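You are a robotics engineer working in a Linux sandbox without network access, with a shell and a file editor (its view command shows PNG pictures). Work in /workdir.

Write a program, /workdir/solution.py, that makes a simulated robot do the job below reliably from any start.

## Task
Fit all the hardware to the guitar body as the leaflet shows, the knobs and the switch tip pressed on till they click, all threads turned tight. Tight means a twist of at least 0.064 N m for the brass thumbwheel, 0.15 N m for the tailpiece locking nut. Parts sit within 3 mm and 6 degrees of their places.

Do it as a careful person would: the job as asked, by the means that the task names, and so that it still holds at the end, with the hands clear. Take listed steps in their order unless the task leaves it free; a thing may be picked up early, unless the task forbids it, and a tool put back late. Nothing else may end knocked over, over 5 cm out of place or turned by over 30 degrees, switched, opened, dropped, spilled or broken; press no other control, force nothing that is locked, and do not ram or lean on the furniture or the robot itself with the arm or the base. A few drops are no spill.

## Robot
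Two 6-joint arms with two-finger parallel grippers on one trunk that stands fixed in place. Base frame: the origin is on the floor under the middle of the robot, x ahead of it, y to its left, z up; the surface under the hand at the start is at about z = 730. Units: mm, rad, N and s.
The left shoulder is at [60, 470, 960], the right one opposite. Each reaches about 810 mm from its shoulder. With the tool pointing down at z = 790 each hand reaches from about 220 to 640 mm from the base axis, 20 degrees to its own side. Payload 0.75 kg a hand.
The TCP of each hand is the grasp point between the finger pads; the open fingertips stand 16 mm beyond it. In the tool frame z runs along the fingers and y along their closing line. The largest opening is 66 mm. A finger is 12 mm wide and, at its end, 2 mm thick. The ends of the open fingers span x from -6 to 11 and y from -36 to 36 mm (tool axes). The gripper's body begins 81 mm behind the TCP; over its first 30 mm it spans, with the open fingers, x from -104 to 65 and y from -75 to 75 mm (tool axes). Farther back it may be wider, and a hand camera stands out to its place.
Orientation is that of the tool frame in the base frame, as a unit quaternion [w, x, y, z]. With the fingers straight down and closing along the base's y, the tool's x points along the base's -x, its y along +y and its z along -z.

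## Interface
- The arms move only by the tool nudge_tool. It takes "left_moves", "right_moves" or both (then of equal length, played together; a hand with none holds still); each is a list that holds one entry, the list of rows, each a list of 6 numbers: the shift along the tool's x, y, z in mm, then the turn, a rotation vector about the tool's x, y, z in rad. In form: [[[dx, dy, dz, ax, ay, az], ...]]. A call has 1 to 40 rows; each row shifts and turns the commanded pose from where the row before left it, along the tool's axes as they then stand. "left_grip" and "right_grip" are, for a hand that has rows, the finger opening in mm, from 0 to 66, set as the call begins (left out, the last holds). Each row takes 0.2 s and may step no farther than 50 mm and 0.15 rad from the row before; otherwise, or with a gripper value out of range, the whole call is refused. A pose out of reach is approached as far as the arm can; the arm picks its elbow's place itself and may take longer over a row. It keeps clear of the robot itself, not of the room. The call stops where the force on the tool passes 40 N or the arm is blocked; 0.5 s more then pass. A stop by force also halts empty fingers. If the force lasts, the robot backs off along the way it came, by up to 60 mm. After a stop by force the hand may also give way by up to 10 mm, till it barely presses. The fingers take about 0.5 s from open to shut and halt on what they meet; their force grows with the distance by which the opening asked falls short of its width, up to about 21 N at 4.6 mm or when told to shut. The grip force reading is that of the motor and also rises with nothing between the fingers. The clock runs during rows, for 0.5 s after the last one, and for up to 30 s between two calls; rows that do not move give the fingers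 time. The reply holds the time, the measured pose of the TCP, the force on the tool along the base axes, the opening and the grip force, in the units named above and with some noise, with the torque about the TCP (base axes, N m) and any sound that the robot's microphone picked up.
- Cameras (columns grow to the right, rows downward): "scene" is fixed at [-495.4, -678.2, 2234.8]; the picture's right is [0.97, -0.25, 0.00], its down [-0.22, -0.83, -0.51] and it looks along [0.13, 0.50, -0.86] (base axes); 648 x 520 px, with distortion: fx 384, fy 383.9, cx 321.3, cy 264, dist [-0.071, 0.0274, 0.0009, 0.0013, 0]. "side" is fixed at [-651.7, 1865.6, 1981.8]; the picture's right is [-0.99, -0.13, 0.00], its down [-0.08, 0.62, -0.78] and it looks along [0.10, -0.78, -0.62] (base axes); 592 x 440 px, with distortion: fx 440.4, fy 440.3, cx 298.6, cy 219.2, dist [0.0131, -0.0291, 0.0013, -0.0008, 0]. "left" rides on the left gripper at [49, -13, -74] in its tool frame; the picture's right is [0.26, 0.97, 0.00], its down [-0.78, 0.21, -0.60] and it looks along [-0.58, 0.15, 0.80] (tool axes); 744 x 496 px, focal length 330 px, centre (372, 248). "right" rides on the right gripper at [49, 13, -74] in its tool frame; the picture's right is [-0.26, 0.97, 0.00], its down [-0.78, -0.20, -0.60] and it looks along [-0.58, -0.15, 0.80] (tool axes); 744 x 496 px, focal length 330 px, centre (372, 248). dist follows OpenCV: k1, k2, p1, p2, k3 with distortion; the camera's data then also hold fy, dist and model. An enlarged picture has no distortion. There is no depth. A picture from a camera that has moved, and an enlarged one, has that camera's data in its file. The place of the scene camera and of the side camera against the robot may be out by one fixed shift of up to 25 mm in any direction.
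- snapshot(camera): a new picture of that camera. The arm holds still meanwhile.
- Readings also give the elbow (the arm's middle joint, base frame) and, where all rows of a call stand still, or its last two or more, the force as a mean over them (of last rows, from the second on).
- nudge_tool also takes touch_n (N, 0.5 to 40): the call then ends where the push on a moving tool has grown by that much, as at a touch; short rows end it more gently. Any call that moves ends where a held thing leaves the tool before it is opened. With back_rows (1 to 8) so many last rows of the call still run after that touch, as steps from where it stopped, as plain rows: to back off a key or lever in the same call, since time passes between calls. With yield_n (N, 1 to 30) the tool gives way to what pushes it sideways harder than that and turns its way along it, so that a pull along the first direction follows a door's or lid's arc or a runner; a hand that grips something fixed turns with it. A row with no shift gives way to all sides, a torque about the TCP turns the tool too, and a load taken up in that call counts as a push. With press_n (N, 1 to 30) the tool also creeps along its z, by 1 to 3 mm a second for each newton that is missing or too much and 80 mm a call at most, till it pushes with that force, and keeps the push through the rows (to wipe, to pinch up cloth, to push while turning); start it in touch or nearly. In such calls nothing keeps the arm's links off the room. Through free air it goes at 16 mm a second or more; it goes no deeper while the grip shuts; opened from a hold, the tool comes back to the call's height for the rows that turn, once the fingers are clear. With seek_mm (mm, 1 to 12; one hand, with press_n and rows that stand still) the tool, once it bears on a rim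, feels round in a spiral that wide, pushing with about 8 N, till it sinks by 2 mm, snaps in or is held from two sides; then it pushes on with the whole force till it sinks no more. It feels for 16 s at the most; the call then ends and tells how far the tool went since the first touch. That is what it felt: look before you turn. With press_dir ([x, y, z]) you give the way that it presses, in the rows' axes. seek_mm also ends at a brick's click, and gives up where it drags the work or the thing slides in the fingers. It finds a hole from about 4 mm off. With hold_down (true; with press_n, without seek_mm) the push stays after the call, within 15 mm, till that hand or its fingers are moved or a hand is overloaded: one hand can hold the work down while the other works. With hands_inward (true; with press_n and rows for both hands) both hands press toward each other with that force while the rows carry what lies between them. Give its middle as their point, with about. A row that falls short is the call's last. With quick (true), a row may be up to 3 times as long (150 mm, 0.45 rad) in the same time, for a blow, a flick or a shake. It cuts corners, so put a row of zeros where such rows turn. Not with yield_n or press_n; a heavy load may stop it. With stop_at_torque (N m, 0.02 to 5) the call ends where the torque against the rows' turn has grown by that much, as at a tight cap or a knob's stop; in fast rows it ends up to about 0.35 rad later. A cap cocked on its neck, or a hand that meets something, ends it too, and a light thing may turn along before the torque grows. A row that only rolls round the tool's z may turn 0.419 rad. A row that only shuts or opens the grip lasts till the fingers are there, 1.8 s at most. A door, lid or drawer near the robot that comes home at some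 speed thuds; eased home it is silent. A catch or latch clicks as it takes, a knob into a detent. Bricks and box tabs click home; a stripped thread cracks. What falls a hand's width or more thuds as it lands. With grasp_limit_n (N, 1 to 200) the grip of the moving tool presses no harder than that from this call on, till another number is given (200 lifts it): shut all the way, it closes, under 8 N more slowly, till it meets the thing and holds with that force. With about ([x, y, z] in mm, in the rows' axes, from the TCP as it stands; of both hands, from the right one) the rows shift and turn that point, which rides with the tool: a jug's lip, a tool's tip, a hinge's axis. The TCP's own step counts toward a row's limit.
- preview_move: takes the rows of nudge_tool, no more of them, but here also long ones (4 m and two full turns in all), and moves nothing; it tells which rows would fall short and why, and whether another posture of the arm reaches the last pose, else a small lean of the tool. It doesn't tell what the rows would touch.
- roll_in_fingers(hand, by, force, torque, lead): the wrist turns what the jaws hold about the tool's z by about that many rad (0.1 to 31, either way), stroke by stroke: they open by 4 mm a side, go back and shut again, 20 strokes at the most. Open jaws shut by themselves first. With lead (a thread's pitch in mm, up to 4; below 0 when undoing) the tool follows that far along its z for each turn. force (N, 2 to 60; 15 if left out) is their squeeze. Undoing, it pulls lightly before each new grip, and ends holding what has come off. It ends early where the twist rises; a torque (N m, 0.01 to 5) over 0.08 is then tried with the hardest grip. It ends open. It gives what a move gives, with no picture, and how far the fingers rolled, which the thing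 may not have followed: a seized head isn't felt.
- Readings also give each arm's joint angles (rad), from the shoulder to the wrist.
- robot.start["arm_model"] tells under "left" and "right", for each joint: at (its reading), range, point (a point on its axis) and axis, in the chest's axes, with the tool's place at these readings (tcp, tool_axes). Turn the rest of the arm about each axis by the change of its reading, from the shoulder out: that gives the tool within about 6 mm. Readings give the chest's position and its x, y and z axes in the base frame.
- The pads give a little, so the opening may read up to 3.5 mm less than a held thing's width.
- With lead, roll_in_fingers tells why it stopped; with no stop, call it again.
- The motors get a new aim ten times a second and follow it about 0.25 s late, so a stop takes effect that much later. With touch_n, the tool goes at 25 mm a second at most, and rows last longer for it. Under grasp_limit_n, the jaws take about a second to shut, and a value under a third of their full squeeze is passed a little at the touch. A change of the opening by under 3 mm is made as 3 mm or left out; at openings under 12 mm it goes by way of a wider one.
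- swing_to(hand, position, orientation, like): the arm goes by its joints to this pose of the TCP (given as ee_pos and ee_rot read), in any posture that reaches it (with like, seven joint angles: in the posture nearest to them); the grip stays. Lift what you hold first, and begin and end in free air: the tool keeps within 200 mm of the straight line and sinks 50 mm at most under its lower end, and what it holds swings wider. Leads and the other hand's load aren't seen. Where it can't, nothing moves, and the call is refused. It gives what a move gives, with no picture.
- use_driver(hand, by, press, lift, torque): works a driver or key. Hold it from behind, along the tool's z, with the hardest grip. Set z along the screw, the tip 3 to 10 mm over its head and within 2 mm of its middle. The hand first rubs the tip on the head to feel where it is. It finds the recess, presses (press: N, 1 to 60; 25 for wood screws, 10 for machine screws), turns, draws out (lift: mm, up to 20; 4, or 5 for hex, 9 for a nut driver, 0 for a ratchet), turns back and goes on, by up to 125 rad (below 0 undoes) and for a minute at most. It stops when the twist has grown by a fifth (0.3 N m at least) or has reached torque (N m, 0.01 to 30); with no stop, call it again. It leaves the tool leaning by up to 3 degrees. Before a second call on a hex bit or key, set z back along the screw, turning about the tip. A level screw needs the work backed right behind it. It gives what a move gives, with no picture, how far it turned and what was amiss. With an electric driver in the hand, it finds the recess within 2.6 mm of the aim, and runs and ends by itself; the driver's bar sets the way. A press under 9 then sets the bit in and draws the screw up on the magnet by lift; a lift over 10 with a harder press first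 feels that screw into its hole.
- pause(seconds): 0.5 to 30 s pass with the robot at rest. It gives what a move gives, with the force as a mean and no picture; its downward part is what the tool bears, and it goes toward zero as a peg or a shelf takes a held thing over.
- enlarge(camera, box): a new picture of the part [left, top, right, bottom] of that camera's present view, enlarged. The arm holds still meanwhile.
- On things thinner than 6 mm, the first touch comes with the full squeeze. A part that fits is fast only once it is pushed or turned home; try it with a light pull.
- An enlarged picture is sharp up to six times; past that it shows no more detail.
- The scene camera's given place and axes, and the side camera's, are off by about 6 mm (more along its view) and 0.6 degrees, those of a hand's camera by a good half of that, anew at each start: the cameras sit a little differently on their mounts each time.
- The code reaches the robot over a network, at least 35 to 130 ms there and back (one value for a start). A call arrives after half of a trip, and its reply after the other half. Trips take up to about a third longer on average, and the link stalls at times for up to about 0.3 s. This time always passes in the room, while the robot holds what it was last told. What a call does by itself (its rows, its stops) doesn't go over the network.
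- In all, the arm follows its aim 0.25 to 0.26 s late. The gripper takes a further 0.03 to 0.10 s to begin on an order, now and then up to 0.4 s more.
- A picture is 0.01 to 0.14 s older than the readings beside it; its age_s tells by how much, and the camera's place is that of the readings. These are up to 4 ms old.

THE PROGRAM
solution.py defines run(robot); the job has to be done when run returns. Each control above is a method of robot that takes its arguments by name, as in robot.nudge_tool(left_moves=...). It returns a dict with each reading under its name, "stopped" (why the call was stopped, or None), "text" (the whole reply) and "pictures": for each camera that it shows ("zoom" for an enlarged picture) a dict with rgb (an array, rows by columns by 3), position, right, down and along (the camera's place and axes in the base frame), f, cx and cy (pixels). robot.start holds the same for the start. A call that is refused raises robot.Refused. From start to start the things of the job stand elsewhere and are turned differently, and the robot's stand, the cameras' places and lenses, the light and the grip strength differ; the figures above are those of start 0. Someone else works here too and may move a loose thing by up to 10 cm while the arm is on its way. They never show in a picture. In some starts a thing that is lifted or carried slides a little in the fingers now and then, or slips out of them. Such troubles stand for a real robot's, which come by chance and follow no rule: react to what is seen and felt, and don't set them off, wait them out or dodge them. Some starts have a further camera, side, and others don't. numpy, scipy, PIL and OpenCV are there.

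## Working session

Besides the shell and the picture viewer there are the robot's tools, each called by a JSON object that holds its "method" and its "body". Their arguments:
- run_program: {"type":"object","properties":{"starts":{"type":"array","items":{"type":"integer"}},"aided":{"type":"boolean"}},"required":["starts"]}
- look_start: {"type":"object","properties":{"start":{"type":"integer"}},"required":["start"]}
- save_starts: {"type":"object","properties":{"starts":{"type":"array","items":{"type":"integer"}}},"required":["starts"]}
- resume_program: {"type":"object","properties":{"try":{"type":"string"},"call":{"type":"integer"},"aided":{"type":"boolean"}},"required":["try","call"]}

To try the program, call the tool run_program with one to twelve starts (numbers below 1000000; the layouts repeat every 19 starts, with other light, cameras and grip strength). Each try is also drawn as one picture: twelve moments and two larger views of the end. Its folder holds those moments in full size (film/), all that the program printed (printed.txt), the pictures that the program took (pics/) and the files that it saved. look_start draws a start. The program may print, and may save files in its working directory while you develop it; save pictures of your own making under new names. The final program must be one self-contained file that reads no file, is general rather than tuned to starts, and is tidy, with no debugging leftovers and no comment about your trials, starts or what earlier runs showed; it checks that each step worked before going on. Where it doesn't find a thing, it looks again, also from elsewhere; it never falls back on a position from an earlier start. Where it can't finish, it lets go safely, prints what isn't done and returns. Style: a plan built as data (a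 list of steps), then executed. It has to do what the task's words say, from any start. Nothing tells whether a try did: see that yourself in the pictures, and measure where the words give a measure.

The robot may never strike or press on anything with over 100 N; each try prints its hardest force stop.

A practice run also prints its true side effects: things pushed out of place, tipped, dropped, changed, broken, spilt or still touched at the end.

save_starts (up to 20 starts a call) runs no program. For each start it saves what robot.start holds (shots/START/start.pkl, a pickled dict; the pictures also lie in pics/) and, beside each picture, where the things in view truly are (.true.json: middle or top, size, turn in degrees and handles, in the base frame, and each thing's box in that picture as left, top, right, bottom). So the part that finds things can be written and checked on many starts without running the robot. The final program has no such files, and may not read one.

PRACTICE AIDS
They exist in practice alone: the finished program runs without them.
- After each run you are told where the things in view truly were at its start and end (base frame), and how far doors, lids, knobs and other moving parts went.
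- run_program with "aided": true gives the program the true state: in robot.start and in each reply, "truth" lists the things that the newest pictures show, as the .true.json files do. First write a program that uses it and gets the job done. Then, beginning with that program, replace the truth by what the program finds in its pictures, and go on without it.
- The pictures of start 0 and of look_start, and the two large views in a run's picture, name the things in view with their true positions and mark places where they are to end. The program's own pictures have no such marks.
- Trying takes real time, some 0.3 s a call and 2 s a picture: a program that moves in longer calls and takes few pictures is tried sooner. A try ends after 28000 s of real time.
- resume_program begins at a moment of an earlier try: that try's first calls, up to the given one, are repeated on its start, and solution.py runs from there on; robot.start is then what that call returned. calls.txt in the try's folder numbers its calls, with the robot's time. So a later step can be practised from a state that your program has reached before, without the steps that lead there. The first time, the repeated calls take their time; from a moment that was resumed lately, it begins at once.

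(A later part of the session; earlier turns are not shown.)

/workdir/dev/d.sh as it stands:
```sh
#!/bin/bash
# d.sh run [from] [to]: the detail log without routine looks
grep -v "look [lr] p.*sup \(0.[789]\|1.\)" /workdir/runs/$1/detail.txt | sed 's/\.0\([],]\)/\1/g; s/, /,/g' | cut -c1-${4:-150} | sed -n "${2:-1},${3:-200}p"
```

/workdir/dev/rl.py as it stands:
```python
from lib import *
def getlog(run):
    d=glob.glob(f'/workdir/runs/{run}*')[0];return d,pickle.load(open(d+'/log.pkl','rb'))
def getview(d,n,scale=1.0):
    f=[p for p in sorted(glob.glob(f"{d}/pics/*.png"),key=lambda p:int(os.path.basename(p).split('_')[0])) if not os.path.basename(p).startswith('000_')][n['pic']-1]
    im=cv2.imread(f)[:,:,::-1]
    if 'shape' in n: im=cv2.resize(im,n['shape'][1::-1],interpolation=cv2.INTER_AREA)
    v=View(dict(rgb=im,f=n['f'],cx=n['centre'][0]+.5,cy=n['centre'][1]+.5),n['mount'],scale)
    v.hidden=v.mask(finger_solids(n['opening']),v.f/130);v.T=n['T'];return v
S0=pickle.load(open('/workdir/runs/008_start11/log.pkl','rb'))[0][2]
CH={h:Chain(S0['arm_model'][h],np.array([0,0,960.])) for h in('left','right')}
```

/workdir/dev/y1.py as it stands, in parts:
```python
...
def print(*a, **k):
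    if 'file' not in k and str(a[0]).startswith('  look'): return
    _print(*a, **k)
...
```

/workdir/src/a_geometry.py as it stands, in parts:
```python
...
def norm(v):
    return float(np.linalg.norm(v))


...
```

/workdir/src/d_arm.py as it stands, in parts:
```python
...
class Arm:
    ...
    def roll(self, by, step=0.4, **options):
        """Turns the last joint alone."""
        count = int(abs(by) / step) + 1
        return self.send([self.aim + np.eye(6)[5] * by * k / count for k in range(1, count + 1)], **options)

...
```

{"method": "run_program", "body": {"starts": [117,119,140,143,155,158,159], "aided": true}}

```text
start 117: the program ran to its end; ended at 1196 s after 679 calls; force stops 0; side effects: none; picture: runs/028_start117/film.png
truly, at the start (base frame, mm): maple pickup shim middle [419.0, -261.0, 743.0], turned 123.0 degrees; nickel pickup middle [540.0, -258.0, 749.0], turned -90.0 degrees; pickup surround middle [650.0, -258.0, 750.0], turned -90.0 degrees; maple pickup shim middle [428.0, -351.0, 743.0], turned -32.0 degrees; nickel pickup middle [540.0, -334.0, 749.0], turned -90.0 degrees; pickup surround middle [650.0, -334.0, 750.0], turned -90.0 degrees; six-saddle bridge middle [632.0, 290.0, 752.0], turned 0.0 degrees; tailpiece bar middle [678.0, 290.0, 754.0], turned 0.0 degrees; brass thumbwheel middle [582.0, 340.0, 749.0], turned 90.0 degrees; tailpiece locking nut middle [530.0, 328.0, 745.0], turned 90.0 degrees; brass thumbwheel middle [582.0, 288.0, 749.0], turned 90.0 degrees; tailpiece locking nut middle [530.0, 276.0, 745.0], turned 90.0 degrees; white volume knob middle [369.0, 193.0, 742.0], turned -102.0 degrees; white volume knob middle [420.0, 255.0, 746.0], turned -18.0 degrees; black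 tone knob middle [472.0, 234.0, 746.0], turned 132.0 degrees; black tone knob middle [487.0, 388.0, 737.0], turned 178.0 degrees
truly, at the end (base frame, mm): maple pickup shim middle [419.0, -261.0, 743.0], turned 123.0 degrees; nickel pickup middle [540.0, -258.0, 749.0], turned -90.0 degrees; pickup surround middle [650.0, -258.0, 750.0], turned -90.0 degrees; maple pickup shim middle [428.0, -351.0, 743.0], turned -32.0 degrees; nickel pickup middle [540.0, -334.0, 749.0], turned -90.0 degrees; pickup surround middle [650.0, -334.0, 750.0], turned -90.0 degrees; six-saddle bridge middle [548.0, 50.0, 795.0], turned 90.0 degrees; tailpiece bar middle [678.0, 290.0, 754.0], turned 0.0 degrees; brass thumbwheel middle [585.0, 50.0, 786.0], turned 144.0 degrees; brass thumbwheel middle [511.0, 50.0, 786.0], turned 85.0 degrees; white volume knob middle [368.0, 193.0, 741.0], turned -103.0 degrees; white volume knob middle [420.0, 255.0, 746.0], turned -18.0 degrees; black tone knob middle [472.0, 234.0, 746.0], turned 132.0 degrees; black tone knob middle [487.0, 388.0, 737.0], turned 178.0 degrees; sunburst guitar body middle [548.0, 2.0, 771.0], turned -90.0 degrees; teal job board middle [544.0, 0.0, 740.0], turned -90.0 degrees
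truly, parts that move: mailer left inner wall turns from 90 (shut) to 0 (open) degrees: -0 at the start, -0 to -0 on the way, -0 at the end; mailer front wall turns from 90 (shut) to 0 (open) degrees: 0 at the start, 0 to 0 on the way, 0 at the end; mailer left front ear turns from 90 (shut) to 0 (open) degrees: -0 at the start, -0 to -0 on the way, -0 at the end; mailer left outer wall turns from 90 (shut) to 0 (open) degrees: -0 at the start, -0 to -0 on the way, -0 at the end
ended 
rss 209 calls 679 pics 69 t 1195.8 real 1335 cpu 43

start 119: the program ran to its end; ended at 1049 s after 558 calls; force stops 0; side effects: none; picture: runs/028_start119/film.png
truly, at the start (base frame, mm): maple pickup shim middle [389.0, -308.0, 743.0], turned -90.0 degrees; nickel pickup middle [490.0, -308.0, 749.0], turned -90.0 degrees; pickup surround middle [600.0, -308.0, 750.0], turned -90.0 degrees; maple pickup shim middle [339.0, -414.0, 743.0], turned 78.0 degrees; nickel pickup middle [628.0, -453.0, 740.0], turned -93.0 degrees; pickup surround middle [600.0, -384.0, 750.0], turned -90.0 degrees; six-saddle bridge middle [582.0, 240.0, 752.0], turned 0.0 degrees; tailpiece bar middle [628.0, 240.0, 754.0], turned 0.0 degrees; brass thumbwheel middle [532.0, 290.0, 749.0], turned 90.0 degrees; tailpiece locking nut middle [484.0, 335.0, 739.0], turned -1.0 degrees; brass thumbwheel middle [532.0, 238.0, 749.0], turned 90.0 degrees; tailpiece locking nut middle [480.0, 226.0, 745.0], turned 90.0 degrees; white volume knob middle [331.0, 310.0, 746.0], turned -176.0 degrees; white volume knob middle [403.0, 286.0, 746.0], turned 119.0 degrees; black tone knob middle [414.0, 336.0, 737.0], turned -79.0 degrees; black tone knob middle [334.0, 218.0, 746.0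], turned 56.0 degrees
truly, at the end (base frame, mm): maple pickup shim middle [388.0, -307.0, 743.0], turned -90.0 degrees; nickel pickup middle [489.0, -307.0, 749.0], turned -90.0 degrees; pickup surround middle [599.0, -307.0, 750.0], turned -90.0 degrees; maple pickup shim middle [338.0, -413.0, 743.0], turned 78.0 degrees; nickel pickup middle [628.0, -453.0, 740.0], turned -93.0 degrees; pickup surround middle [599.0, -383.0, 750.0], turned -90.0 degrees; six-saddle bridge middle [496.0, 4.0, 795.0], turned 90.0 degrees; tailpiece bar middle [628.0, 241.0, 754.0], turned 0.0 degrees; brass thumbwheel middle [533.0, 3.0, 786.0], turned 10.0 degrees; brass thumbwheel middle [459.0, 4.0, 786.0], turned 57.0 degrees; white volume knob middle [331.0, 311.0, 746.0], turned -176.0 degrees; white volume knob middle [403.0, 287.0, 746.0], turned 119.0 degrees; black tone knob middle [414.0, 336.0, 737.0], turned -79.0 degrees; black tone knob middle [334.0, 219.0, 746.0], turned 56.0 degrees; sunburst guitar body middle [496.0, -45.0, 771.0], turned -90.0 degrees; teal job board middle [494.0, -49.0, 740.0], turned -90.0 degrees
truly, parts that move: mailer left inner wall turns from 90 (shut) to 0 (open) degrees: -0 at the start, -0 to -0 on the way, -0 at the end; mailer left outer wall turns from 90 (shut) to 0 (open) degrees: -0 at the start, -0 to -0 on the way, -0 at the end
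ended 
rss 206 calls 558 pics 68 t 1048.5 real 1147 cpu 43

start 140: the program ran to its end; ended at 2056 s after 1152 calls; force stops 0; side effects: body lock is still touched; picture: runs/028_start140/film.png
truly, at the start (base frame, mm): maple pickup shim middle [451.0, -140.0, 743.0], turned 79.0 degrees; nickel pickup middle [460.0, -302.0, 740.0], turned -82.0 degrees; pickup surround middle [550.0, -158.0, 750.0], turned -90.0 degrees; maple pickup shim middle [339.0, -188.0, 743.0], turned 170.0 degrees; nickel pickup middle [440.0, -234.0, 749.0], turned -90.0 degrees; pickup surround middle [550.0, -234.0, 750.0], turned -90.0 degrees; six-saddle bridge middle [532.0, 390.0, 752.0], turned 0.0 degrees; tailpiece bar middle [578.0, 390.0, 754.0], turned 0.0 degrees; brass thumbwheel middle [482.0, 440.0, 749.0], turned 90.0 degrees; tailpiece locking nut middle [440.0, 486.0, 739.0], turned 2.0 degrees; brass thumbwheel middle [482.0, 388.0, 749.0], turned 90.0 degrees; tailpiece locking nut middle [430.0, 405.0, 745.0], turned 69.0 degrees; white volume knob middle [371.0, 336.0, 746.0], turned -138.0 degrees; white volume knob middle [285.0, 399.0, 746.0], turned 143.0 degrees; black tone knob middle [270.0, 154.0, 742.0], turned -17.0 degrees; black tone knob middle [317.0, 329.0, 746.0], turned 69.0 degrees
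truly, at the end (base frame, mm): maple pickup shim middle [451.0, -140.0, 743.0], turned 79.0 degrees; nickel pickup middle [460.0, -302.0, 740.0], turned -82.0 degrees; pickup surround middle [550.0, -158.0, 750.0], turned -90.0 degrees; maple pickup shim middle [339.0, -188.0, 743.0], turned 170.0 degrees; nickel pickup middle [440.0, -234.0, 749.0], turned -90.0 degrees; pickup surround middle [550.0, -234.0, 750.0], turned -90.0 degrees; six-saddle bridge middle [533.0, 390.0, 752.0], turned 0.0 degrees; tailpiece bar middle [450.0, 203.0, 792.0], turned -90.0 degrees; tailpiece locking nut middle [408.0, 203.0, 802.0], turned -110.0 degrees; white volume knob middle [372.0, 336.0, 746.0], turned -138.0 degrees; white volume knob middle [286.0, 399.0, 746.0], turned 143.0 degrees; black tone knob middle [269.0, 154.0, 741.0], turned -17.0 degrees; black tone knob middle [318.0, 329.0, 746.0], turned 69.0 degrees; sunburst guitar body middle [450.0, 101.0, 771.0], turned -90.0 degrees; teal job board middle [445.0, 100.0, 740.0], turned -90.0 degrees; pickup carton middle [454.0, 405.0, 535.0], turned -90.0 degrees
locking nut at (-41, 102): the left arm was stopped: stopped in row 17 (left hand): the held thing left the tool; the commanded pose is now the measured one
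locking nut at (-41, 102): the locking nut at (-41, 102) doesn't screw down
ended time
rss 234 calls 1152 pics 115 t 2055.7 real 2402 cpu 52

start 143: the program ran to its end; ended at 1654 s after 992 calls; force stops 0; side effects: none; picture: runs/028_start143/film.png
truly, at the start (base frame, mm): maple pickup shim middle [339.0, -208.0, 743.0], turned -90.0 degrees; nickel pickup middle [440.0, -208.0, 749.0], turned -90.0 degrees; pickup surround middle [550.0, -208.0, 750.0], turned -90.0 degrees; maple pickup shim middle [307.0, -315.0, 743.0], turned 167.0 degrees; nickel pickup middle [445.0, -354.0, 740.0], turned 110.0 degrees; pickup surround middle [550.0, -284.0, 750.0], turned -90.0 degrees; six-saddle bridge middle [532.0, 340.0, 752.0], turned 0.0 degrees; tailpiece bar middle [578.0, 340.0, 754.0], turned 0.0 degrees; brass thumbwheel middle [482.0, 390.0, 749.0], turned 90.0 degrees; tailpiece locking nut middle [427.0, 429.0, 740.0], turned 158.0 degrees; brass thumbwheel middle [482.0, 338.0, 749.0], turned 90.0 degrees; tailpiece locking nut middle [430.0, 326.0, 745.0], turned 90.0 degrees; white volume knob middle [346.0, 435.0, 737.0], turned -161.0 degrees; white volume knob middle [265.0, 167.0, 737.0], turned -151.0 degrees; black tone knob middle [280.0, 295.0, 746.0], turned 138.0 degrees; black tone knob middle [267.0, 439.0, 737.0], turned -175.0 degrees
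truly, at the end (base frame, mm): maple pickup shim middle [339.0, -208.0, 743.0], turned -90.0 degrees; nickel pickup middle [440.0, -208.0, 749.0], turned -90.0 degrees; pickup surround middle [550.0, -208.0, 750.0], turned -90.0 degrees; maple pickup shim middle [307.0, -315.0, 743.0], turned 167.0 degrees; nickel pickup middle [445.0, -354.0, 740.0], turned 110.0 degrees; pickup surround middle [550.0, -284.0, 750.0], turned -90.0 degrees; six-saddle bridge middle [533.0, 340.0, 752.0], turned 0.0 degrees; tailpiece bar middle [445.0, 153.0, 792.0], turned -90.0 degrees; tailpiece locking nut middle [486.0, 154.0, 802.0], turned -141.0 degrees; brass thumbwheel middle [483.0, 338.0, 749.0], turned 90.0 degrees; tailpiece locking nut middle [404.0, 152.0, 802.0], turned -44.0 degrees; white volume knob middle [346.0, 435.0, 737.0], turned -161.0 degrees; white volume knob middle [265.0, 167.0, 737.0], turned -151.0 degrees; black tone knob middle [281.0, 295.0, 746.0], turned 138.0 degrees; black tone knob middle [267.0, 439.0, 737.0], turned -175.0 degrees; switch tip middle [395.0, 324.0, 744.0], turned 157.0 degrees
locking nut at (-41, 102): the locking nut isn't at [-19. 276.   5.]
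locking nut at (41, 102): the locking nut doesn't go into its place
locking nut at (41, 102): the locking nut at (41, 102) doesn't screw down
locking nut at (41, 102): the locking nut at (41, 102) doesn't screw down
locking nut at (41, 102): the locking nut at (41, 102) doesn't screw down
ended guard
rss 253 calls 992 pics 146 t 1653.5 real 1763 cpu 63

start 155: the program ran to its end; ended at 429 s after 217 calls; force stops 0; side effects: none; picture: runs/028_start155/film.png
truly, at the start (base frame, mm): maple pickup shim middle [419.0, -261.0, 743.0], turned 123.0 degrees; nickel pickup middle [540.0, -258.0, 749.0], turned -90.0 degrees; pickup surround middle [650.0, -258.0, 750.0], turned -90.0 degrees; maple pickup shim middle [428.0, -351.0, 743.0], turned -32.0 degrees; nickel pickup middle [540.0, -334.0, 749.0], turned -90.0 degrees; pickup surround middle [650.0, -334.0, 750.0], turned -90.0 degrees; six-saddle bridge middle [632.0, 290.0, 752.0], turned 0.0 degrees; tailpiece bar middle [678.0, 290.0, 754.0], turned 0.0 degrees; brass thumbwheel middle [582.0, 340.0, 749.0], turned 90.0 degrees; tailpiece locking nut middle [530.0, 328.0, 745.0], turned 90.0 degrees; brass thumbwheel middle [582.0, 288.0, 749.0], turned 90.0 degrees; tailpiece locking nut middle [530.0, 276.0, 745.0], turned 90.0 degrees; white volume knob middle [369.0, 193.0, 742.0], turned -102.0 degrees; white volume knob middle [420.0, 255.0, 746.0], turned -18.0 degrees; black tone knob middle [472.0, 234.0, 746.0], turned 132.0 degrees; black tone knob middle [487.0, 388.0, 737.0], turned 178.0 degrees
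truly, at the end (base frame, mm): maple pickup shim middle [419.0, -261.0, 743.0], turned 123.0 degrees; nickel pickup middle [540.0, -258.0, 749.0], turned -90.0 degrees; pickup surround middle [650.0, -258.0, 750.0], turned -90.0 degrees; maple pickup shim middle [428.0, -351.0, 743.0], turned -32.0 degrees; nickel pickup middle [540.0, -334.0, 749.0], turned -90.0 degrees; pickup surround middle [650.0, -334.0, 750.0], turned -90.0 degrees; six-saddle bridge middle [632.0, 290.0, 752.0], turned 0.0 degrees; tailpiece bar middle [678.0, 290.0, 754.0], turned 0.0 degrees; brass thumbwheel middle [582.0, 340.0, 749.0], turned 90.0 degrees; tailpiece locking nut middle [530.0, 328.0, 745.0], turned 90.0 degrees; brass thumbwheel middle [582.0, 288.0, 749.0], turned 90.0 degrees; tailpiece locking nut middle [530.0, 276.0, 745.0], turned 90.0 degrees; white volume knob middle [457.0, 32.0, 791.0], turned -30.0 degrees; white volume knob middle [420.0, 255.0, 746.0], turned -18.0 degrees; black tone knob middle [461.0, 96.0, 791.0], turned -148.0 degrees; black tone knob middle [487.0, 388.0, 737.0], turned 178.0 degrees
truly, parts that move: mailer left front ear turns from 90 (shut) to 0 (open) degrees: -0 at the start, -0 to -0 on the way, -0 at the end; mailer front wall turns from 90 (shut) to 0 (open) degrees: 0 at the start, 0 to 0 on the way, 0 at the end
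switch tip at (88, -134): the switch tip at (88, -134) doesn't click home
ended 
rss 203 calls 217 pics 63 t 428.6 real 431 cpu 46

start 158: the program ran to its end; ended at 542 s after 238 calls; force stops 0; side effects: none; picture: runs/028_start158/film.png
truly, at the start (base frame, mm): maple pickup shim middle [358.0, -273.0, 743.0], turned 16.0 degrees; nickel pickup middle [453.0, -260.0, 749.0], turned -63.0 degrees; pickup surround middle [550.0, -258.0, 750.0], turned -90.0 degrees; maple pickup shim middle [351.0, -361.0, 743.0], turned -127.0 degrees; nickel pickup middle [451.0, -388.0, 745.0], turned 88.0 degrees; pickup surround middle [550.0, -334.0, 750.0], turned -90.0 degrees; six-saddle bridge middle [532.0, 290.0, 752.0], turned 0.0 degrees; tailpiece bar middle [578.0, 290.0, 754.0], turned 0.0 degrees; brass thumbwheel middle [482.0, 340.0, 749.0], turned 90.0 degrees; tailpiece locking nut middle [443.0, 332.0, 745.0], turned -151.0 degrees; brass thumbwheel middle [482.0, 288.0, 749.0], turned 90.0 degrees; tailpiece locking nut middle [430.0, 276.0, 745.0], turned 90.0 degrees; white volume knob middle [302.0, 340.0, 746.0], turned 71.0 degrees; white volume knob middle [269.0, 215.0, 742.0], turned -98.0 degrees; black tone knob middle [480.0, 387.0, 737.0], turned 93.0 degrees; black tone knob middle [373.0, 388.0, 737.0], turned 63.0 degrees
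truly, at the end (base frame, mm): maple pickup shim middle [358.0, -273.0, 743.0], turned 16.0 degrees; nickel pickup middle [453.0, -260.0, 749.0], turned -63.0 degrees; pickup surround middle [550.0, -258.0, 750.0], turned -90.0 degrees; maple pickup shim middle [351.0, -361.0, 743.0], turned -127.0 degrees; nickel pickup middle [451.0, -388.0, 745.0], turned 88.0 degrees; pickup surround middle [550.0, -334.0, 750.0], turned -90.0 degrees; six-saddle bridge middle [532.0, 290.0, 752.0], turned 0.0 degrees; tailpiece bar middle [578.0, 290.0, 754.0], turned 0.0 degrees; brass thumbwheel middle [482.0, 288.0, 749.0], turned 90.0 degrees; white volume knob middle [302.0, 340.0, 746.0], turned 71.0 degrees; white volume knob middle [357.0, 32.0, 791.0], turned -71.0 degrees; black tone knob middle [480.0, 387.0, 737.0], turned 93.0 degrees; black tone knob middle [361.0, 96.0, 791.0], turned 129.0 degrees; switch tip middle [537.0, -134.0, 795.0], turned 109.0 degrees; sunburst guitar body middle [449.0, 0.0, 771.0], turned -90.0 degrees; teal job board middle [444.0, 0.0, 740.0], turned -90.0 degrees
truly, parts that move: mailer front wall turns from 90 (shut) to 0 (open) degrees: 0 at the start, 0 to 0 on the way, 0 at the end
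switch tip at (88, -134): the switch tip isn't at [-184.  157.   -1.]
switch tip at (88, -134): the switch tip isn't at [-185.  156.   -1.]
black knob at (-88, 96): the knob isn't at [-76. 388.  -1.]
ended 
rss 225 calls 238 pics 82 t 542.0 real 500 cpu 93

start 159: the program ran to its end; ended at 395 s after 227 calls; force stops 0; side effects: none; picture: runs/028_start159/film.png
truly, at the start (base frame, mm): maple pickup shim middle [451.0, -140.0, 743.0], turned 79.0 degrees; nickel pickup middle [461.0, -302.0, 740.0], turned -82.0 degrees; pickup surround middle [550.0, -158.0, 750.0], turned -90.0 degrees; maple pickup shim middle [339.0, -188.0, 743.0], turned 170.0 degrees; nickel pickup middle [440.0, -234.0, 749.0], turned -90.0 degrees; pickup surround middle [550.0, -234.0, 750.0], turned -90.0 degrees; six-saddle bridge middle [532.0, 390.0, 752.0], turned 0.0 degrees; tailpiece bar middle [578.0, 390.0, 754.0], turned 0.0 degrees; brass thumbwheel middle [482.0, 440.0, 749.0], turned 90.0 degrees; tailpiece locking nut middle [440.0, 486.0, 739.0], turned 2.0 degrees; brass thumbwheel middle [482.0, 388.0, 749.0], turned 90.0 degrees; tailpiece locking nut middle [430.0, 405.0, 745.0], turned 69.0 degrees; white volume knob middle [371.0, 336.0, 746.0], turned -138.0 degrees; white volume knob middle [285.0, 399.0, 746.0], turned 143.0 degrees; black tone knob middle [270.0, 154.0, 742.0], turned -17.0 degrees; black tone knob middle [317.0, 329.0, 746.0], turned 69.0 degrees
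truly, at the end (base frame, mm): maple pickup shim middle [451.0, -140.0, 743.0], turned 79.0 degrees; nickel pickup middle [461.0, -302.0, 740.0], turned -82.0 degrees; pickup surround middle [550.0, -158.0, 750.0], turned -90.0 degrees; maple pickup shim middle [339.0, -188.0, 743.0], turned 170.0 degrees; nickel pickup middle [440.0, -234.0, 749.0], turned -90.0 degrees; pickup surround middle [550.0, -234.0, 750.0], turned -90.0 degrees; six-saddle bridge middle [532.0, 390.0, 752.0], turned 0.0 degrees; tailpiece bar middle [578.0, 390.0, 754.0], turned 0.0 degrees; brass thumbwheel middle [482.0, 440.0, 749.0], turned 90.0 degrees; tailpiece locking nut middle [440.0, 486.0, 739.0], turned 2.0 degrees; brass thumbwheel middle [482.0, 388.0, 749.0], turned 90.0 degrees; tailpiece locking nut middle [430.0, 405.0, 745.0], turned 69.0 degrees; white volume knob middle [357.0, 132.0, 791.0], turned -176.0 degrees; white volume knob middle [285.0, 399.0, 746.0], turned 143.0 degrees; black tone knob middle [361.0, 196.0, 791.0], turned -8.0 degrees; black tone knob middle [317.0, 329.0, 746.0], turned 69.0 degrees
switch tip at (88, -134): the switch tip at (88, -134) doesn't click home
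switch tip at (88, -134): the switch tip at (88, -134) doesn't click home
ended 
rss 209 calls 227 pics 61 t 394.5 real 415 cpu 50
```

```bash
cd /workdir; dev/d.sh 028_start143 1 400 140 | grep -v "look\|reach\|bring" | awk 'NR<14 || NR>14' | head -120
```

```text
[2 4s] STEP tailpiece at (0,102)
[35 94s]   identify [-53,273.3,5.6] ->  switch tip [-53,273.1,5.8] [0.39,0.92,-0] 0.79 [0.29,0.01]
[41 107s]   identify [-102.8,385,-1.3] -> white knob [-103.4,385.2,-1.6] [-0,-0,1] 0.82 [None,0.01]
[47 116s]   identify [-20.8,379.9,-3.7] ->  locking nut [-22.4,379,1.2] [0.05,0.61,0.79] 0.71 [None,0]
[53 126s]   identify [33,340,11.2] ->  thumbwheel [32.7,340,10.6] [-0.02,0.01,1] 0.77 [None,0.64]
[53 126s]  SEARCH [('piece',[129,290,13],0.94),('knob',[-181,388,-1],0.91),('knob',[-169,245,8],0.82),('knob',[-184,117,-3],0.81),('ridge',[
[72 169s]  SEARCH [('round',[101,-334,11],0.94),('shim',[-110,-258,4],0.89),('ickup',[-9,-258,10],0.87),('shim',[-142,-365,5],0.85),('ickup'
[73 185s]  PICK tailpiece [129,290,13.2] left tilt -5 cost 2.1
[77 190s]   seen tailpiece [128.9,289.5,13.3] [-0.01,-0.01,1] merit 0.98 p 39
[84 199s]   hold [-0.1,0,-0.1] [0,0.2,-0] sup 0.98 w 18.2 p 40 [127.7,289.6,25.5] T[128,290,25] t0
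[84 199s]  INSERT tilt -5
[89 206s]   hold [-0.1,-0,0] [0.1,0,0] sup 0.95 w 18.2 p 42 [0.1,102.2,73.5] T[0,102,74] t1
[93 210s]   hold [-0,-0,-0] [0.1,0,-0] sup 0.95 w 18.2 p 43 [0,102,59.7] T[0,102,60] t1
[105 224s]   measure [0.6,-0.2,-0.6] [-0.1,-0.3,-0.1] sup 0.91 True p 45 T[0,102,45] t0
[105 224s] STEP locking nut at (-41,102)
[105 224s]  PICK locking nut [-19.4,276.2,5.4] left tilt -5 cost 2.1
[110 231s]   seen locking nut [-15.6,271,5.4] [0,-0,1] merit 0.00 p 47
[110 231s] RECOVER the locking nut isn't at [-19. 276.   5.]
[112 234s] STEP locking nut at (-41,102)
[116 245s]  SEARCH [('g nut',[1,218,6],0.64)] missing []
[116 245s]  PICK locking nut [0.8,218.3,6] left tilt -5 cost 2.1
[120 258s]   seen locking nut [1.1,218.2,6.2] [0,-0,1] merit 0.83 p 51
[127 266s]   hold [-0,0.1,-0.2] [-0,0,-0] sup 0.80 w 16.8 p 52 [1.6,218.4,21.3] T[1,218,21] t0
[127 266s]  INSERT tilt -5
[132 274s]   hold [-0.2,-0,0.6] [0.1,0.1,0] sup 0.82 w 16.8 p 54 [-40.7,101.2,73.5] T[-41,101,74] t0
[136 279s]   hold [0.1,0,-0] [-0.1,0.1,-0] sup 0.82 w 16.8 p 55 [-40.5,102,62.4] T[-41,102,63] t0
[138 281s]    press 3 [-40.3,102,62.4] F [2,-0,8]  T[-41,102,63] t0
[141 286s]  STROKE left tilt -5 deg 330.0
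[144 293s]    gauge 62.0 -> 62.6 [-0.1,0.1,62.6] sup 0.89 p 56 T[-41,102,63] t0
[149 313s]    stroke  k 44 turns 0.97 z 61.9 pad [1.2,-0.8,65.7] M [0.03,-0.15,0.05] F [5,-7,-7] w 17.0 []
[156 340s]    stroke  k 44 turns 1.93 z 61.2 pad [0.7,-0.4,66.1] M [-0.05,-0.03,0.06] F [8,-9,-7] w 16.8 []
[160 352s]    gauge 61.2 -> 60.8 [-0,0.1,60.8] sup 0.83 p 57 T[-41,102,61] t0
[165 372s]    stroke  k 44 turns 2.90 z 60.2 pad [0.7,-0.2,64.6] M [0.16,0.12,0.13] F [11,-11,-6] w 16.8 []
[173 401s]    stroke  k 44 turns 3.87 z 59.5 pad [0.2,0.2,64.8] M [0.12,0.07,0.07] F [8,-9,-5] w 16.8 []
[177 413s]    gauge 59.5 -> 59.0 [-0.1,0.1,59] sup 0.81 p 58 T[-41,102,59] t0
[184 431s]    stroke  k 44 turns 4.83 z 58.3 pad [-0.6,0.3,63.7] M [0.16,0.12,0.16] F [8,-8,-4] w 16.8 []
[194 464s]    stroke  k 44 turns 5.80 z 57.6 pad [-0,0,62.9] M [0.13,-0.01,0.07] F [10,-13,-7] w 16.8 []
[198 476s]    gauge 57.6 -> 57.4 [-0,0.1,57.4] sup 0.83 p 59 T[-41,102,57] t0
[204 492s]    stroke STOP k 27 turns 6.41 z 56.9 pad [0,1.1,62.7] M [-0.05,-0.06,-0.02] F [-2,2,-1] w 16.8 []
[207 499s]    gauge 56.9 -> 57.0 [0,0.2,56.9] sup 0.83 p 60 T[-41,102,57] t0
[213 509s]    stroke  k 4 turns 6.55 z 56.9 pad [0.7,-4.6,64.1] M [-0.09,-0.14,0.19] F [-8,5,4] w 16.8 []
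[220 516s]    stroke STOP k 0 turns 6.60 z 56.9 pad [0.7,-1.3,61.9] M [0.17,-0.05,0.06] F [2,-1,1] w 16.8 []
[223 518s]    gauge 56.9 -> 57.0 [-0.1,0.1,56.8] sup 0.82 p 61 T[-41,102,57] t0
[227 526s]    stroke  k 4 turns 6.73 z 56.9 pad [0.2,-1.2,62.5] M [-0.02,-0.07,0.22] F [-7,6,3] w 16.8 []
[236 535s]    stroke STOP k 0 turns 6.78 z 56.9 pad [0.6,-1.2,62.3] M [0.2,0,0.04] F [2,-2,2] w 16.8 []
[239 538s]    gauge 56.9 -> 57.0 [-0.1,0.1,56.8] sup 0.82 p 62 T[-41,102,57] t0
[243 547s]    stroke  k 4 turns 6.91 z 56.9 pad [0.4,-2.8,62.5] M [0.15,0,0.16] F [-6,3,4] w 16.8 []
[250 554s]    stroke STOP k 1 turns 6.98 z 56.9 pad [0.7,-1.2,62.6] M [0.13,0.12,0.02] F [2,-3,0] w 16.8 []
[253 557s]    gauge 56.9 -> 57.0 [-0,0.1,56.8] sup 0.78 p 63 T[-41,102,57] t0
[259 566s]    stroke  k 4 turns 7.12 z 56.9 pad [0.2,-0.6,61.1] M [-0.01,-0.15,0.17] F [-8,7,3] w 16.8 []
[266 573s]    stroke STOP k 1 turns 7.19 z 56.9 pad [0.6,-0.6,62.7] M [0.11,0.07,0.05] F [2,-2,0] w 16.8 []
[269 576s]    gauge 56.9 -> 57.0 [-0,0.1,56.8] sup 0.85 p 64 T[-41,102,57] t0
[274 584s]    stroke  k 4 turns 7.32 z 56.9 pad [0,-1.8,62.1] M [-0.02,-0.15,0.12] F [-7,5,1] w 16.8 []
[283 593s]    stroke STOP k 1 turns 7.39 z 56.9 pad [0,0.2,60.9] M [0.12,-0.09,0.17] F [3,-3,-1] w 16.8 []
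[286 596s]    gauge 56.9 -> 57.0 [0,0.1,57] sup 0.86 p 65 T[-41,102,57] t0
[290 603s]    stroke  k 4 turns 7.52 z 56.9 pad [0.1,-1.9,62.7] M [-0.04,-0.13,0.1] F [-8,6,2] w 16.8 []
[296 610s]    stroke STOP k 1 turns 7.60 z 56.9 pad [0.3,-0.4,62.5] M [-0.01,0.08,0.05] F [2,-3,-1] w 16.8 []
[299 612s]    gauge 56.9 -> 57.0 [-0.1,0.1,56.7] sup 0.86 p 66 T[-41,102,57] t0
[302 620s]    stroke  k 4 turns 7.73 z 56.9 pad [0.5,-0.5,61.7] M [0.06,-0.12,0.11] F [-7,6,2] w 16.8 []
[308 627s]    stroke STOP k 1 turns 7.80 z 56.9 pad [0.1,-0.1,62.2] M [0.17,-0.04,0.24] F [2,-2,-0] w 16.8 []
[311 629s]    gauge 56.9 -> 57.0 [0,0.2,56.8] sup 0.86 p 67 T[-41,102,57] t0
[314 637s]    stroke  k 4 turns 7.93 z 56.9 pad [0.2,-0.6,61.9] M [-0.03,-0.15,0.07] F [-9,6,1] w 16.8 []
[320 643s]    stroke STOP k 1 turns 8.00 z 56.9 pad [0,-0.1,62.8] M [-0.06,-0.17,-0.05] F [1,-1,-3] w 16.8 []
[323 646s]    gauge 56.9 -> 57.0 [-0,0.1,56.9] sup 0.83 p 68 T[-41,102,57] t0
[326 652s]    stroke  k 4 turns 8.14 z 56.9 pad [0.1,-2,62.8] M [-0.01,-0.21,0.11] F [-8,5,2] w 16.8 []
[334 661s]    stroke STOP k 1 turns 8.21 z 56.9 pad [0,-0,62.1] M [0.14,0.08,0.01] F [3,-2,-1] w 16.8 []
[337 663s]    gauge 56.9 -> 57.0 [0,0.2,56.9] sup 0.88 p 69 T[-41,102,57] t0
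[340 671s]    stroke  k 4 turns 8.34 z 56.9 pad [0,-1.5,62.4] M [0.14,0.04,0.1] F [-5,4,4] w 16.8 []
[346 678s]    stroke STOP k 1 turns 8.41 z 56.9 pad [-0.6,0.3,61.1] M [0.2,-0.03,0.07] F [2,-3,-1] w 16.8 []
[349 680s]    gauge 56.9 -> 57.0 [-0,0.1,56.9] sup 0.84 p 70 T[-41,102,57] t0
[353 688s]    stroke  k 4 turns 8.55 z 56.9 pad [-0,-0.6,61.7] M [-0.03,-0.15,0.17] F [-8,6,0] w 17.0 []
[360 695s]    stroke STOP k 1 turns 8.62 z 56.9 pad [1.1,-2.1,62.3] M [-0.04,-0.15,0.06] F [2,-1,1] w 16.8 []
[363 698s]    gauge 56.9 -> 57.0 [-0,0.1,56.8] sup 0.87 p 71 T[-41,102,57] t0
[366 706s]    stroke  k 4 turns 8.75 z 56.9 pad [-0,-1.1,61.1] M [-0.05,-0.22,0.09] F [-7,6,-1] w 17.0 []
[372 712s]    stroke STOP k 1 turns 8.82 z 56.9 pad [-0.4,0.5,61.1] M [0.21,-0.08,0.26] F [1,-2,-3] w 16.8 []
[375 714s]    gauge 56.9 -> 57.0 [-0.1,0.1,56.7] sup 0.89 p 72 T[-41,102,57] t0
[378 721s]    stroke  k 4 turns 8.95 z 56.9 pad [-0.1,-1,61.4] M [0.02,-0.18,0.14] F [-9,6,1] w 17.0 []
[384 728s]    stroke STOP k 1 turns 9.03 z 56.9 pad [-0,-0.1,61.6] M [0.17,-0.06,0.02] F [3,-3,-1] w 16.8 []
[387 730s]    gauge 56.9 -> 57.0 [-0,0.1,56.8] sup 0.86 p 73 T[-41,102,57] t0
[390 737s]    stroke  k 4 turns 9.16 z 56.9 pad [0.1,-2.4,62.7] M [-0.03,-0.18,0.14] F [-8,6,2] w 17.0 []
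[396 744s]    stroke STOP k 2 turns 9.25 z 56.9 pad [-0.1,-0.7,60.9] M [0.15,-0.1,0.07] F [3,-3,-2] w 16.8 []
[399 747s]    gauge 56.9 -> 57.0 [-0,0.1,56.7] sup 0.86 p 74 T[-41,102,57] t0
[403 753s]    stroke STOP k 2 turns 9.34 z 57.0 pad [0.3,-1,62.1] M [0.14,-0.02,0.06] F [2,-2,-1] w 16.8 []
[406 756s]    gauge 57.0 -> 57.0 [-0.1,0.1,56.6] sup 0.80 p 75 T[-41,102,57] t0
[415 764s]    probe [-0.03,-0.12,-0.07,-0.07,-0.13,-0.2,-0.21,-0.3] grip 28.8 []
[420 769s]   measure [0,0.1,0.3] [0.4,-0,0] sup 0.80 True p 77 T[-42,102,57] t0
[420 769s] STEP locking nut at (41,102)
[420 769s]  PICK locking nut [-22.4,379,1.2] left tilt 12 cost 2.4
[425 783s]   seen locking nut [-22.3,377.2,1.8] [-0.08,0.68,0.73] merit 0.76 p 79
[432 791s]   hold [0.7,-0,0.5] [0.1,3.6,0] sup 0.74 w 16.8 p 80 [-24.6,373.2,17.8] T[-26,379,16] t37
[432 791s]  INSERT tilt -21
[437 802s]   hold [0.9,-0.1,-0.2] [0.1,3.2,0] sup 0.92 w 16.8 p 82 [39.6,102.4,74.2] T[39,103,74] t4
[445 811s]   hold [-0.4,-0,-0.2] [0.1,-0,0] sup 0.88 w 16.8 p 84 [41.1,101.9,70.8] T[40,102,71] t0
[453 820s]   hold [-0.1,-0,0.2] [0.2,-0.2,0.1] sup 0.86 w 16.8 p 86 [40.6,101.7,71.6] T[40,102,71] t0
[461 828s]   hold [-0,0,0] [-0.1,-0.2,-0] sup 0.86 w 17.0 p 88 [41.7,100.7,72.1] T[41,101,72] t0
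[469 837s]   hold [-0.1,-0,0.3] [0.2,0.5,0.1] sup 0.87 w 16.8 p 90 [41.7,101.5,70.1] T[41,102,70] t0
[477 845s]   hold [0,-0,0.1] [-0.1,0.7,-0] sup 0.88 w 16.8 p 92 [39.9,102.7,70.3] T[39,103,70] t1
[485 854s]   hold [-1.1,-0,-0.3] [0.3,0,0.1] sup 0.78 w 16.8 p 94 [42.8,99.8,73.7] T[40,101,72] t1
[493 863s]   hold [0,0,-0] [-0.2,-0,-0.1] sup 0.78 w 16.8 p 96 [42.8,101.4,74.2] T[40,103,73] t1
[499 872s] RECOVER the locking nut doesn't go into its place
[499 872s]  STAGE [-108,306,0] [0,0,1] tilt -18
[504 879s]   hold [-1.2,0,1.3] [0.1,0.9,0] sup 0.74 w 16.8 p 98 [-111.1,306.6,10.7] T[-112,307,10] t1
[512 890s] STEP locking nut at (41,102)
[512 890s]  PICK locking nut [-109.9,306.6,6] left tilt -5 cost 2.1
[516 894s]   seen locking nut [-110.1,306.4,6.1] [-0,-0,1] merit 0.81 p 100
[525 904s]   hold [0.8,-0.1,-0.3] [0.2,0.3,0] sup 0.63 w 16.8 p 101 [-110.9,306.2,21.9] T[-111,307,22] t0
[525 904s]  INSERT tilt -5
[530 911s]   hold [-0.1,0.1,0.2] [-0.1,-0,-0] sup 0.74 w 16.8 p 103 [44.3,99.8,73.5] T[41,102,74] t0
[534 915s]   hold [0.5,0.1,0.2] [-0.1,-0.2,-0] sup 0.75 w 16.8 p 104 [40.2,101.7,62.7] T[37,104,63] t0
[536 918s]    press 3 [40.3,101.9,62.8] F [-7,4,6]  T[37,104,63] t0
[539 922s]  STROKE left tilt -5 deg 337.5
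[542 930s]    gauge 62.0 -> 62.9 [-0.1,0,62.9] sup 0.90 p 105 T[37,104,63] t0
[548 952s]    stroke  k 45 turns 0.99 z 62.2 pad [1.3,-0.4,66.8] M [-0.05,0.01,0.07] F [10,-9,-6] w 17.0 []
[555 984s]    stroke  k 45 turns 1.97 z 61.5 pad [0.1,0.1,65.4] M [0.18,0.06,0.1] F [10,-8,-2] w 16.8 []
[559 995s]    gauge 61.5 -> 61.1 [-0.1,-0,61.1] sup 0.88 p 106 T[37,104,61] t0
[564 1017s]    stroke  k 45 turns 2.96 z 60.4 pad [0.3,-0.1,65.1] M [0.07,0.21,0.12] F [8,-9,-4] w 16.8 []
[571 1046s]    stroke  k 45 turns 3.95 z 59.7 pad [0.2,-0.4,63.8] M [0.03,-0.09,0.08] F [7,-6,-5] w 16.8 []
[575 1057s]    gauge 59.7 -> 59.3 [-0.1,0,59.3] sup 0.81 p 107 T[37,104,59] t0
[581 1080s]    stroke  k 45 turns 4.94 z 58.6 pad [-0.3,0.4,63.3] M [-0.08,0.08,0.18] F [8,-8,-1] w 16.8 []
[588 1109s]    stroke  k 45 turns 5.92 z 57.9 pad [-0.3,0.3,62.4] M [0.16,0.13,0.14] F [10,-10,-4] w 16.8 []
```

```bash
cd /workdir; dev/d.sh 028_start143 1 900 120 | grep  "bring" | grep -v ",67\]\|,72\]" | sed -n 4,26p; dev/d.sh 028_start140 1 900 120 | grep  "bring" | grep -v ",67\]\|,72\]" | sed -n 6,16p; cat > dev/yaw.py <<'E'
from rl import *
import sys
d,L=getlog(sys.argv[1]);a,b=int(sys.argv[2]),int(sys.argv[3]);name=sys.argv[4];last=None
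for e in L:
    if e[0]=='call' and a<=e[1]<=b and 'left_ee_pos' in e[4]:
        r=e[4]; s='left' if 'left_moves' in e[3] or e[3].get('hand')=='left' else 'right'
        t=[t for t in r.get('truth',[]) if name in t['name']]
        if not t: continue
        t=min(t,key=lambda t:norm(np.array(t['centre'])-r[s+'_ee_pos']))
        if r[s+'_gripper_width']<t['size'][0]+1:
            R=Rotation.from_quat(np.roll(r[s+'_ee_rot'],-1)).as_matrix()
            print(e[1],'t',r['t'],len(e[3].get(s+'_moves',[[]])[0]),e[3].get('stop_at_torque'),'hand %.0f'%np.degrees(np.arctan2(R[1,1],R[0,1])),'yaw',t['yaw'],'M',r[s+'_wrist_torque'],'F',np.round(r[s+'_contact_force']),'g',r[s+'_gripper_force'],(r.get('stopped') or '')[:50])
E
cd dev; export PYTHONPATH=$PYTHONPATH:.; python3 yaw.py 028_start143 190 262 nut; python3 yaw.py 028_start143 395 420 nut
```

```text
[95 213s]    bring [0,102,51.7] miss [0.6,-0.3,-0.9] z 50.7 Fz 2  T[0,102,51] t0
[96 215s]    bring [0,102,47.7] miss [-0,0.4,-1.5] z 46.2 Fz 2  T[-1,102,47] t1
[97 216s]    bring [0,102,43.7] miss [0.4,-0.1,1] z 44.6 Fz 5  T[0,102,45] t1
[98 217s]    bring [0,102,42.5] miss [0.7,-0.5,2] z 44.5 Fz 2  T[0,101,45] t1
[134 278s]    bring [-41,102,60.8] miss [0.7,-0.1,1.4] z 62.2 Fz 8  T[-41,102,63] t0
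[135 279s]    bring [-41,102,60] miss [0.6,-0,2.3] z 62.3 Fz 4  T[-41,102,63] t0
[137 280s]    bring [-41,102,59.5] miss [0.6,-0.1,2.9] z 62.4 Fz 7  T[-41,102,63] t0
[439 805s]    bring [41,102,60.8] miss [-0.6,0,2.1] z 62.9 Fz 5  T[40,102,63] t0
[442 810s]    bring [41,102,60.8] miss [-0.8,0.2,2.3] z 63.1 Fz 8  T[40,103,63] t0
[447 814s]    bring [41,102,60.8] miss [-0.1,0.3,2.6] z 63.4 Fz 6  T[40,103,63] t0
[450 818s]    bring [41,102,60.8] miss [-0.2,0.5,2.6] z 63.4 Fz 7  T[40,103,63] t0
[455 823s]    bring [42.3,102,60.8] miss [-0.7,0.8,2.4] z 63.2 Fz 8  T[40,102,63] t0
[458 827s]    bring [39.7,102,60.8] miss [0.7,0.7,2.6] z 63.4 Fz 4  T[40,103,63] t0
[463 832s]    bring [41.6,103.1,60.8] miss [-0.9,-0.2,2.9] z 63.7 Fz 5  T[40,103,63] t0
[466 836s]    bring [40.4,100.9,60.8] miss [0.3,-0.5,3.7] z 64.5 Fz 6  T[39,100,64] t0
[471 840s]    bring [40.4,103.1,60.8] miss [0.2,-0.7,3] z 63.8 Fz 8  T[39,103,63] t0
[474 844s]    bring [41.6,100.9,60.8] miss [0.4,-0.9,3.8] z 64.6 Fz 8  T[41,100,64] t0
[479 848s]    bring [43.4,102,60.8] miss [0.9,-1.2,4] z 64.8 Fz 6  T[43,102,64] t0
[482 853s]    bring [38.6,102,60.8] miss [0.8,-0.6,2.9] z 63.7 Fz 7  T[39,103,63] t0
[487 858s]    bring [42.2,104.1,60.8] miss [-0.3,0.3,4.3] z 65.1 Fz 10  T[39,106,64] t1
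[490 862s]    bring [39.8,99.9,60.8] miss [-0.6,-0.3,4.3] z 65.1 Fz 8  T[36,101,64] t0
[495 866s]    bring [39.8,104.1,60.8] miss [-0.4,-1.2,5] z 65.8 Fz 10  T[37,104,63] t0
[498 870s]    bring [42.2,99.9,60.8] miss [-2.2,2.6,5.1] z 65.9 Fz 13  T[37,104,63] t1
[76 186s]    bring [0,102,44.2] miss [0.5,-0,0.7] z 44.9 Fz 3  T[0,102,45] t1
[77 187s]    bring [0,102,42.5] miss [0.4,0,2.5] z 45.0 Fz 7  T[0,102,45] t1
[106 230s]    bring [-41,102,60.8] miss [0.2,0.1,1.1] z 61.9 Fz 9  T[-41,102,63] t0
[107 231s]    bring [-41,102,60] miss [0.4,0.2,2] z 62.0 Fz 3  T[-41,102,63] t0
[109 233s]    bring [-41,102,59.5] miss [0.7,0.1,2.1] z 61.6 Fz 3  T[-41,102,63] t0
192 t 447.2 1 None hand -149 yaw 144.0 M [-0.03, -0.17, -0.03] F [ 2. -1. -1.] g 29.3 
193 t 462.6 40 0.08 hand -89 yaw -156.0 M [0.18, 0.11, 0.11] F [ 12. -12.  -8.] g 28.8 
194 t 464.2 5 0.08 hand -119 yaw 174.0 M [0.13, -0.01, 0.07] F [ 10. -13.  -7.] g 29.1 
202 t 480.4 1 None hand -149 yaw 174.0 M [-0.03, -0.17, 0.07] F [-6.  5.  0.] g 29.5 
203 t 490.9 40 0.08 hand 6 yaw -31.0 M [0.1, 0.04, -0.28] F [-0.  1. -0.] g 29.0 stopped in row 28 (left hand): the torque grew by 
204 t 491.6 0 None hand 7 yaw -31.0 M [-0.05, -0.06, -0.02] F [-2.  2. -1.] g 28.9 
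212 t 504.3 1 None hand -149 yaw -31.0 M [0.05, 0.17, -0.06] F [10. -6.  0.] g 29.5 
213 t 509.1 13 0.2 hand -178 yaw -34.0 M [-0.09, -0.14, 0.19] F [-8.  5.  4.] g 28.5 
218 t 514.5 1 None hand -149 yaw -34.0 M [-0.16, -0.09, 0.0] F [-1.  2.  0.] g 29.0 
219 t 515.4 40 0.08 hand -151 yaw -37.0 M [0.05, 0.15, -0.18] F [ 5. -4.  1.] g 29.2 stopped in row 2 (left hand): the torque grew by t
220 t 516.2 0 None hand -151 yaw -37.0 M [0.17, -0.05, 0.06] F [ 2. -1.  1.] g 28.8 
226 t 521.4 1 None hand -149 yaw -37.0 M [-0.01, -0.01, 0.03] F [ 2. -2. -1.] g 29.3 
227 t 526.1 13 0.2 hand -178 yaw -38.0 M [-0.02, -0.07, 0.22] F [-7.  6.  3.] g 28.9 
234 t 533.7 1 None hand -149 yaw -38.0 M [0.12, 0.12, 0.02] F [ 3. -2. -1.] g 29.0 
235 t 534.6 40 0.08 hand -152 yaw -38.0 M [-0.05, 0.13, -0.14] F [ 3. -2.  2.] g 28.7 stopped in row 3 (left hand): the torque grew by t
236 t 535.4 0 None hand -152 yaw -38.0 M [0.2, 0.0, 0.04] F [ 2. -2.  2.] g 29.3 
242 t 540.7 1 None hand -149 yaw -38.0 M [0.04, 0.11, 0.01] F [ 5. -4.  0.] g 28.8 
243 t 546.7 13 0.2 hand -179 yaw -39.0 M [0.15, 0.0, 0.16] F [-6.  3.  4.] g 29.3 
248 t 552.5 1 None hand -149 yaw -39.0 M [0.25, 0.0, 0.1] F [ 6. -5.  1.] g 29.4 
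249 t 553.6 40 0.08 hand -156 yaw -39.0 M [-0.02, 0.11, -0.13] F [ 3. -2.  0.] g 29.2 stopped in row 3 (left hand): the torque grew by t
250 t 554.4 0 None hand -156 yaw -39.0 M [0.13, 0.12, 0.02] F [ 2. -3.  0.] g 29.6 
258 t 561.7 1 None hand -149 yaw -39.0 M [-0.09, -0.06, -0.07] F [-1.  3.  5.] g 29.3 
259 t 565.7 13 0.2 hand -178 yaw -40.0 M [-0.01, -0.15, 0.17] F [-8.  7.  3.] g 29.3 
395 t 743.2 40 0.08 hand -160 yaw -45.0 M [-0.09, -0.02, -0.18] F [0. 1. 0.] g 28.4 stopped in row 3 (left hand): the torque grew by t
396 t 744.0 0 None hand -160 yaw -45.0 M [0.15, -0.1, 0.07] F [ 3. -3. -2.] g 29.0 
401 t 748.7 1 None hand -149 yaw -45.0 M [-0.04, -0.08, 0.0] F [-8.  8.  2.] g 29.0 
402 t 752.0 13 0.2 hand -161 yaw -45.0 M [-0.07, -0.26, -0.13] F [-3.  3. -2.] g 28.8 stopped in row 6 (left hand): the torque grew by t
403 t 752.7 0 None hand -161 yaw -45.0 M [0.14, -0.02, 0.06] F [ 2. -2. -1.] g 28.8 
408 t 757.5 1 None hand -149 yaw -45.0 M [0.13, -0.09, 0.04] F [-5.  4.  3.] g 28.8 
409 t 758.4 2 None hand -150 yaw -45.0 M [-0.03, -0.13, 0.13] F [  8. -10.  -7.] g 28.9 
410 t 759.4 2 None hand -152 yaw -45.0 M [-0.06, -0.15, 0.08] F [ 1. -0. -8.] g 29.1 
411 t 760.4 2 None hand -153 yaw -45.0 M [0.11, -0.05, 0.08] F [-4.  2. -4.] g 28.6 
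412 t 761.3 2 None hand -154 yaw -45.0 M [0.21, 0.02, 0.14] F [-1. -1. -3.] g 29.2 
413 t 762.3 2 None hand -156 yaw -45.0 M [0.07, -0.04, 0.21] F [-1. -1. -4.] g 28.7 
414 t 763.2 2 None hand -157 yaw -45.0 M [-0.17, -0.02, 0.21] F [-7.  5. -6.] g 29.3 
415 t 764.2 2 None hand -158 yaw -45.0 M [-0.15, -0.06, 0.3] F [-5.  5. -5.] g 29.3 
```

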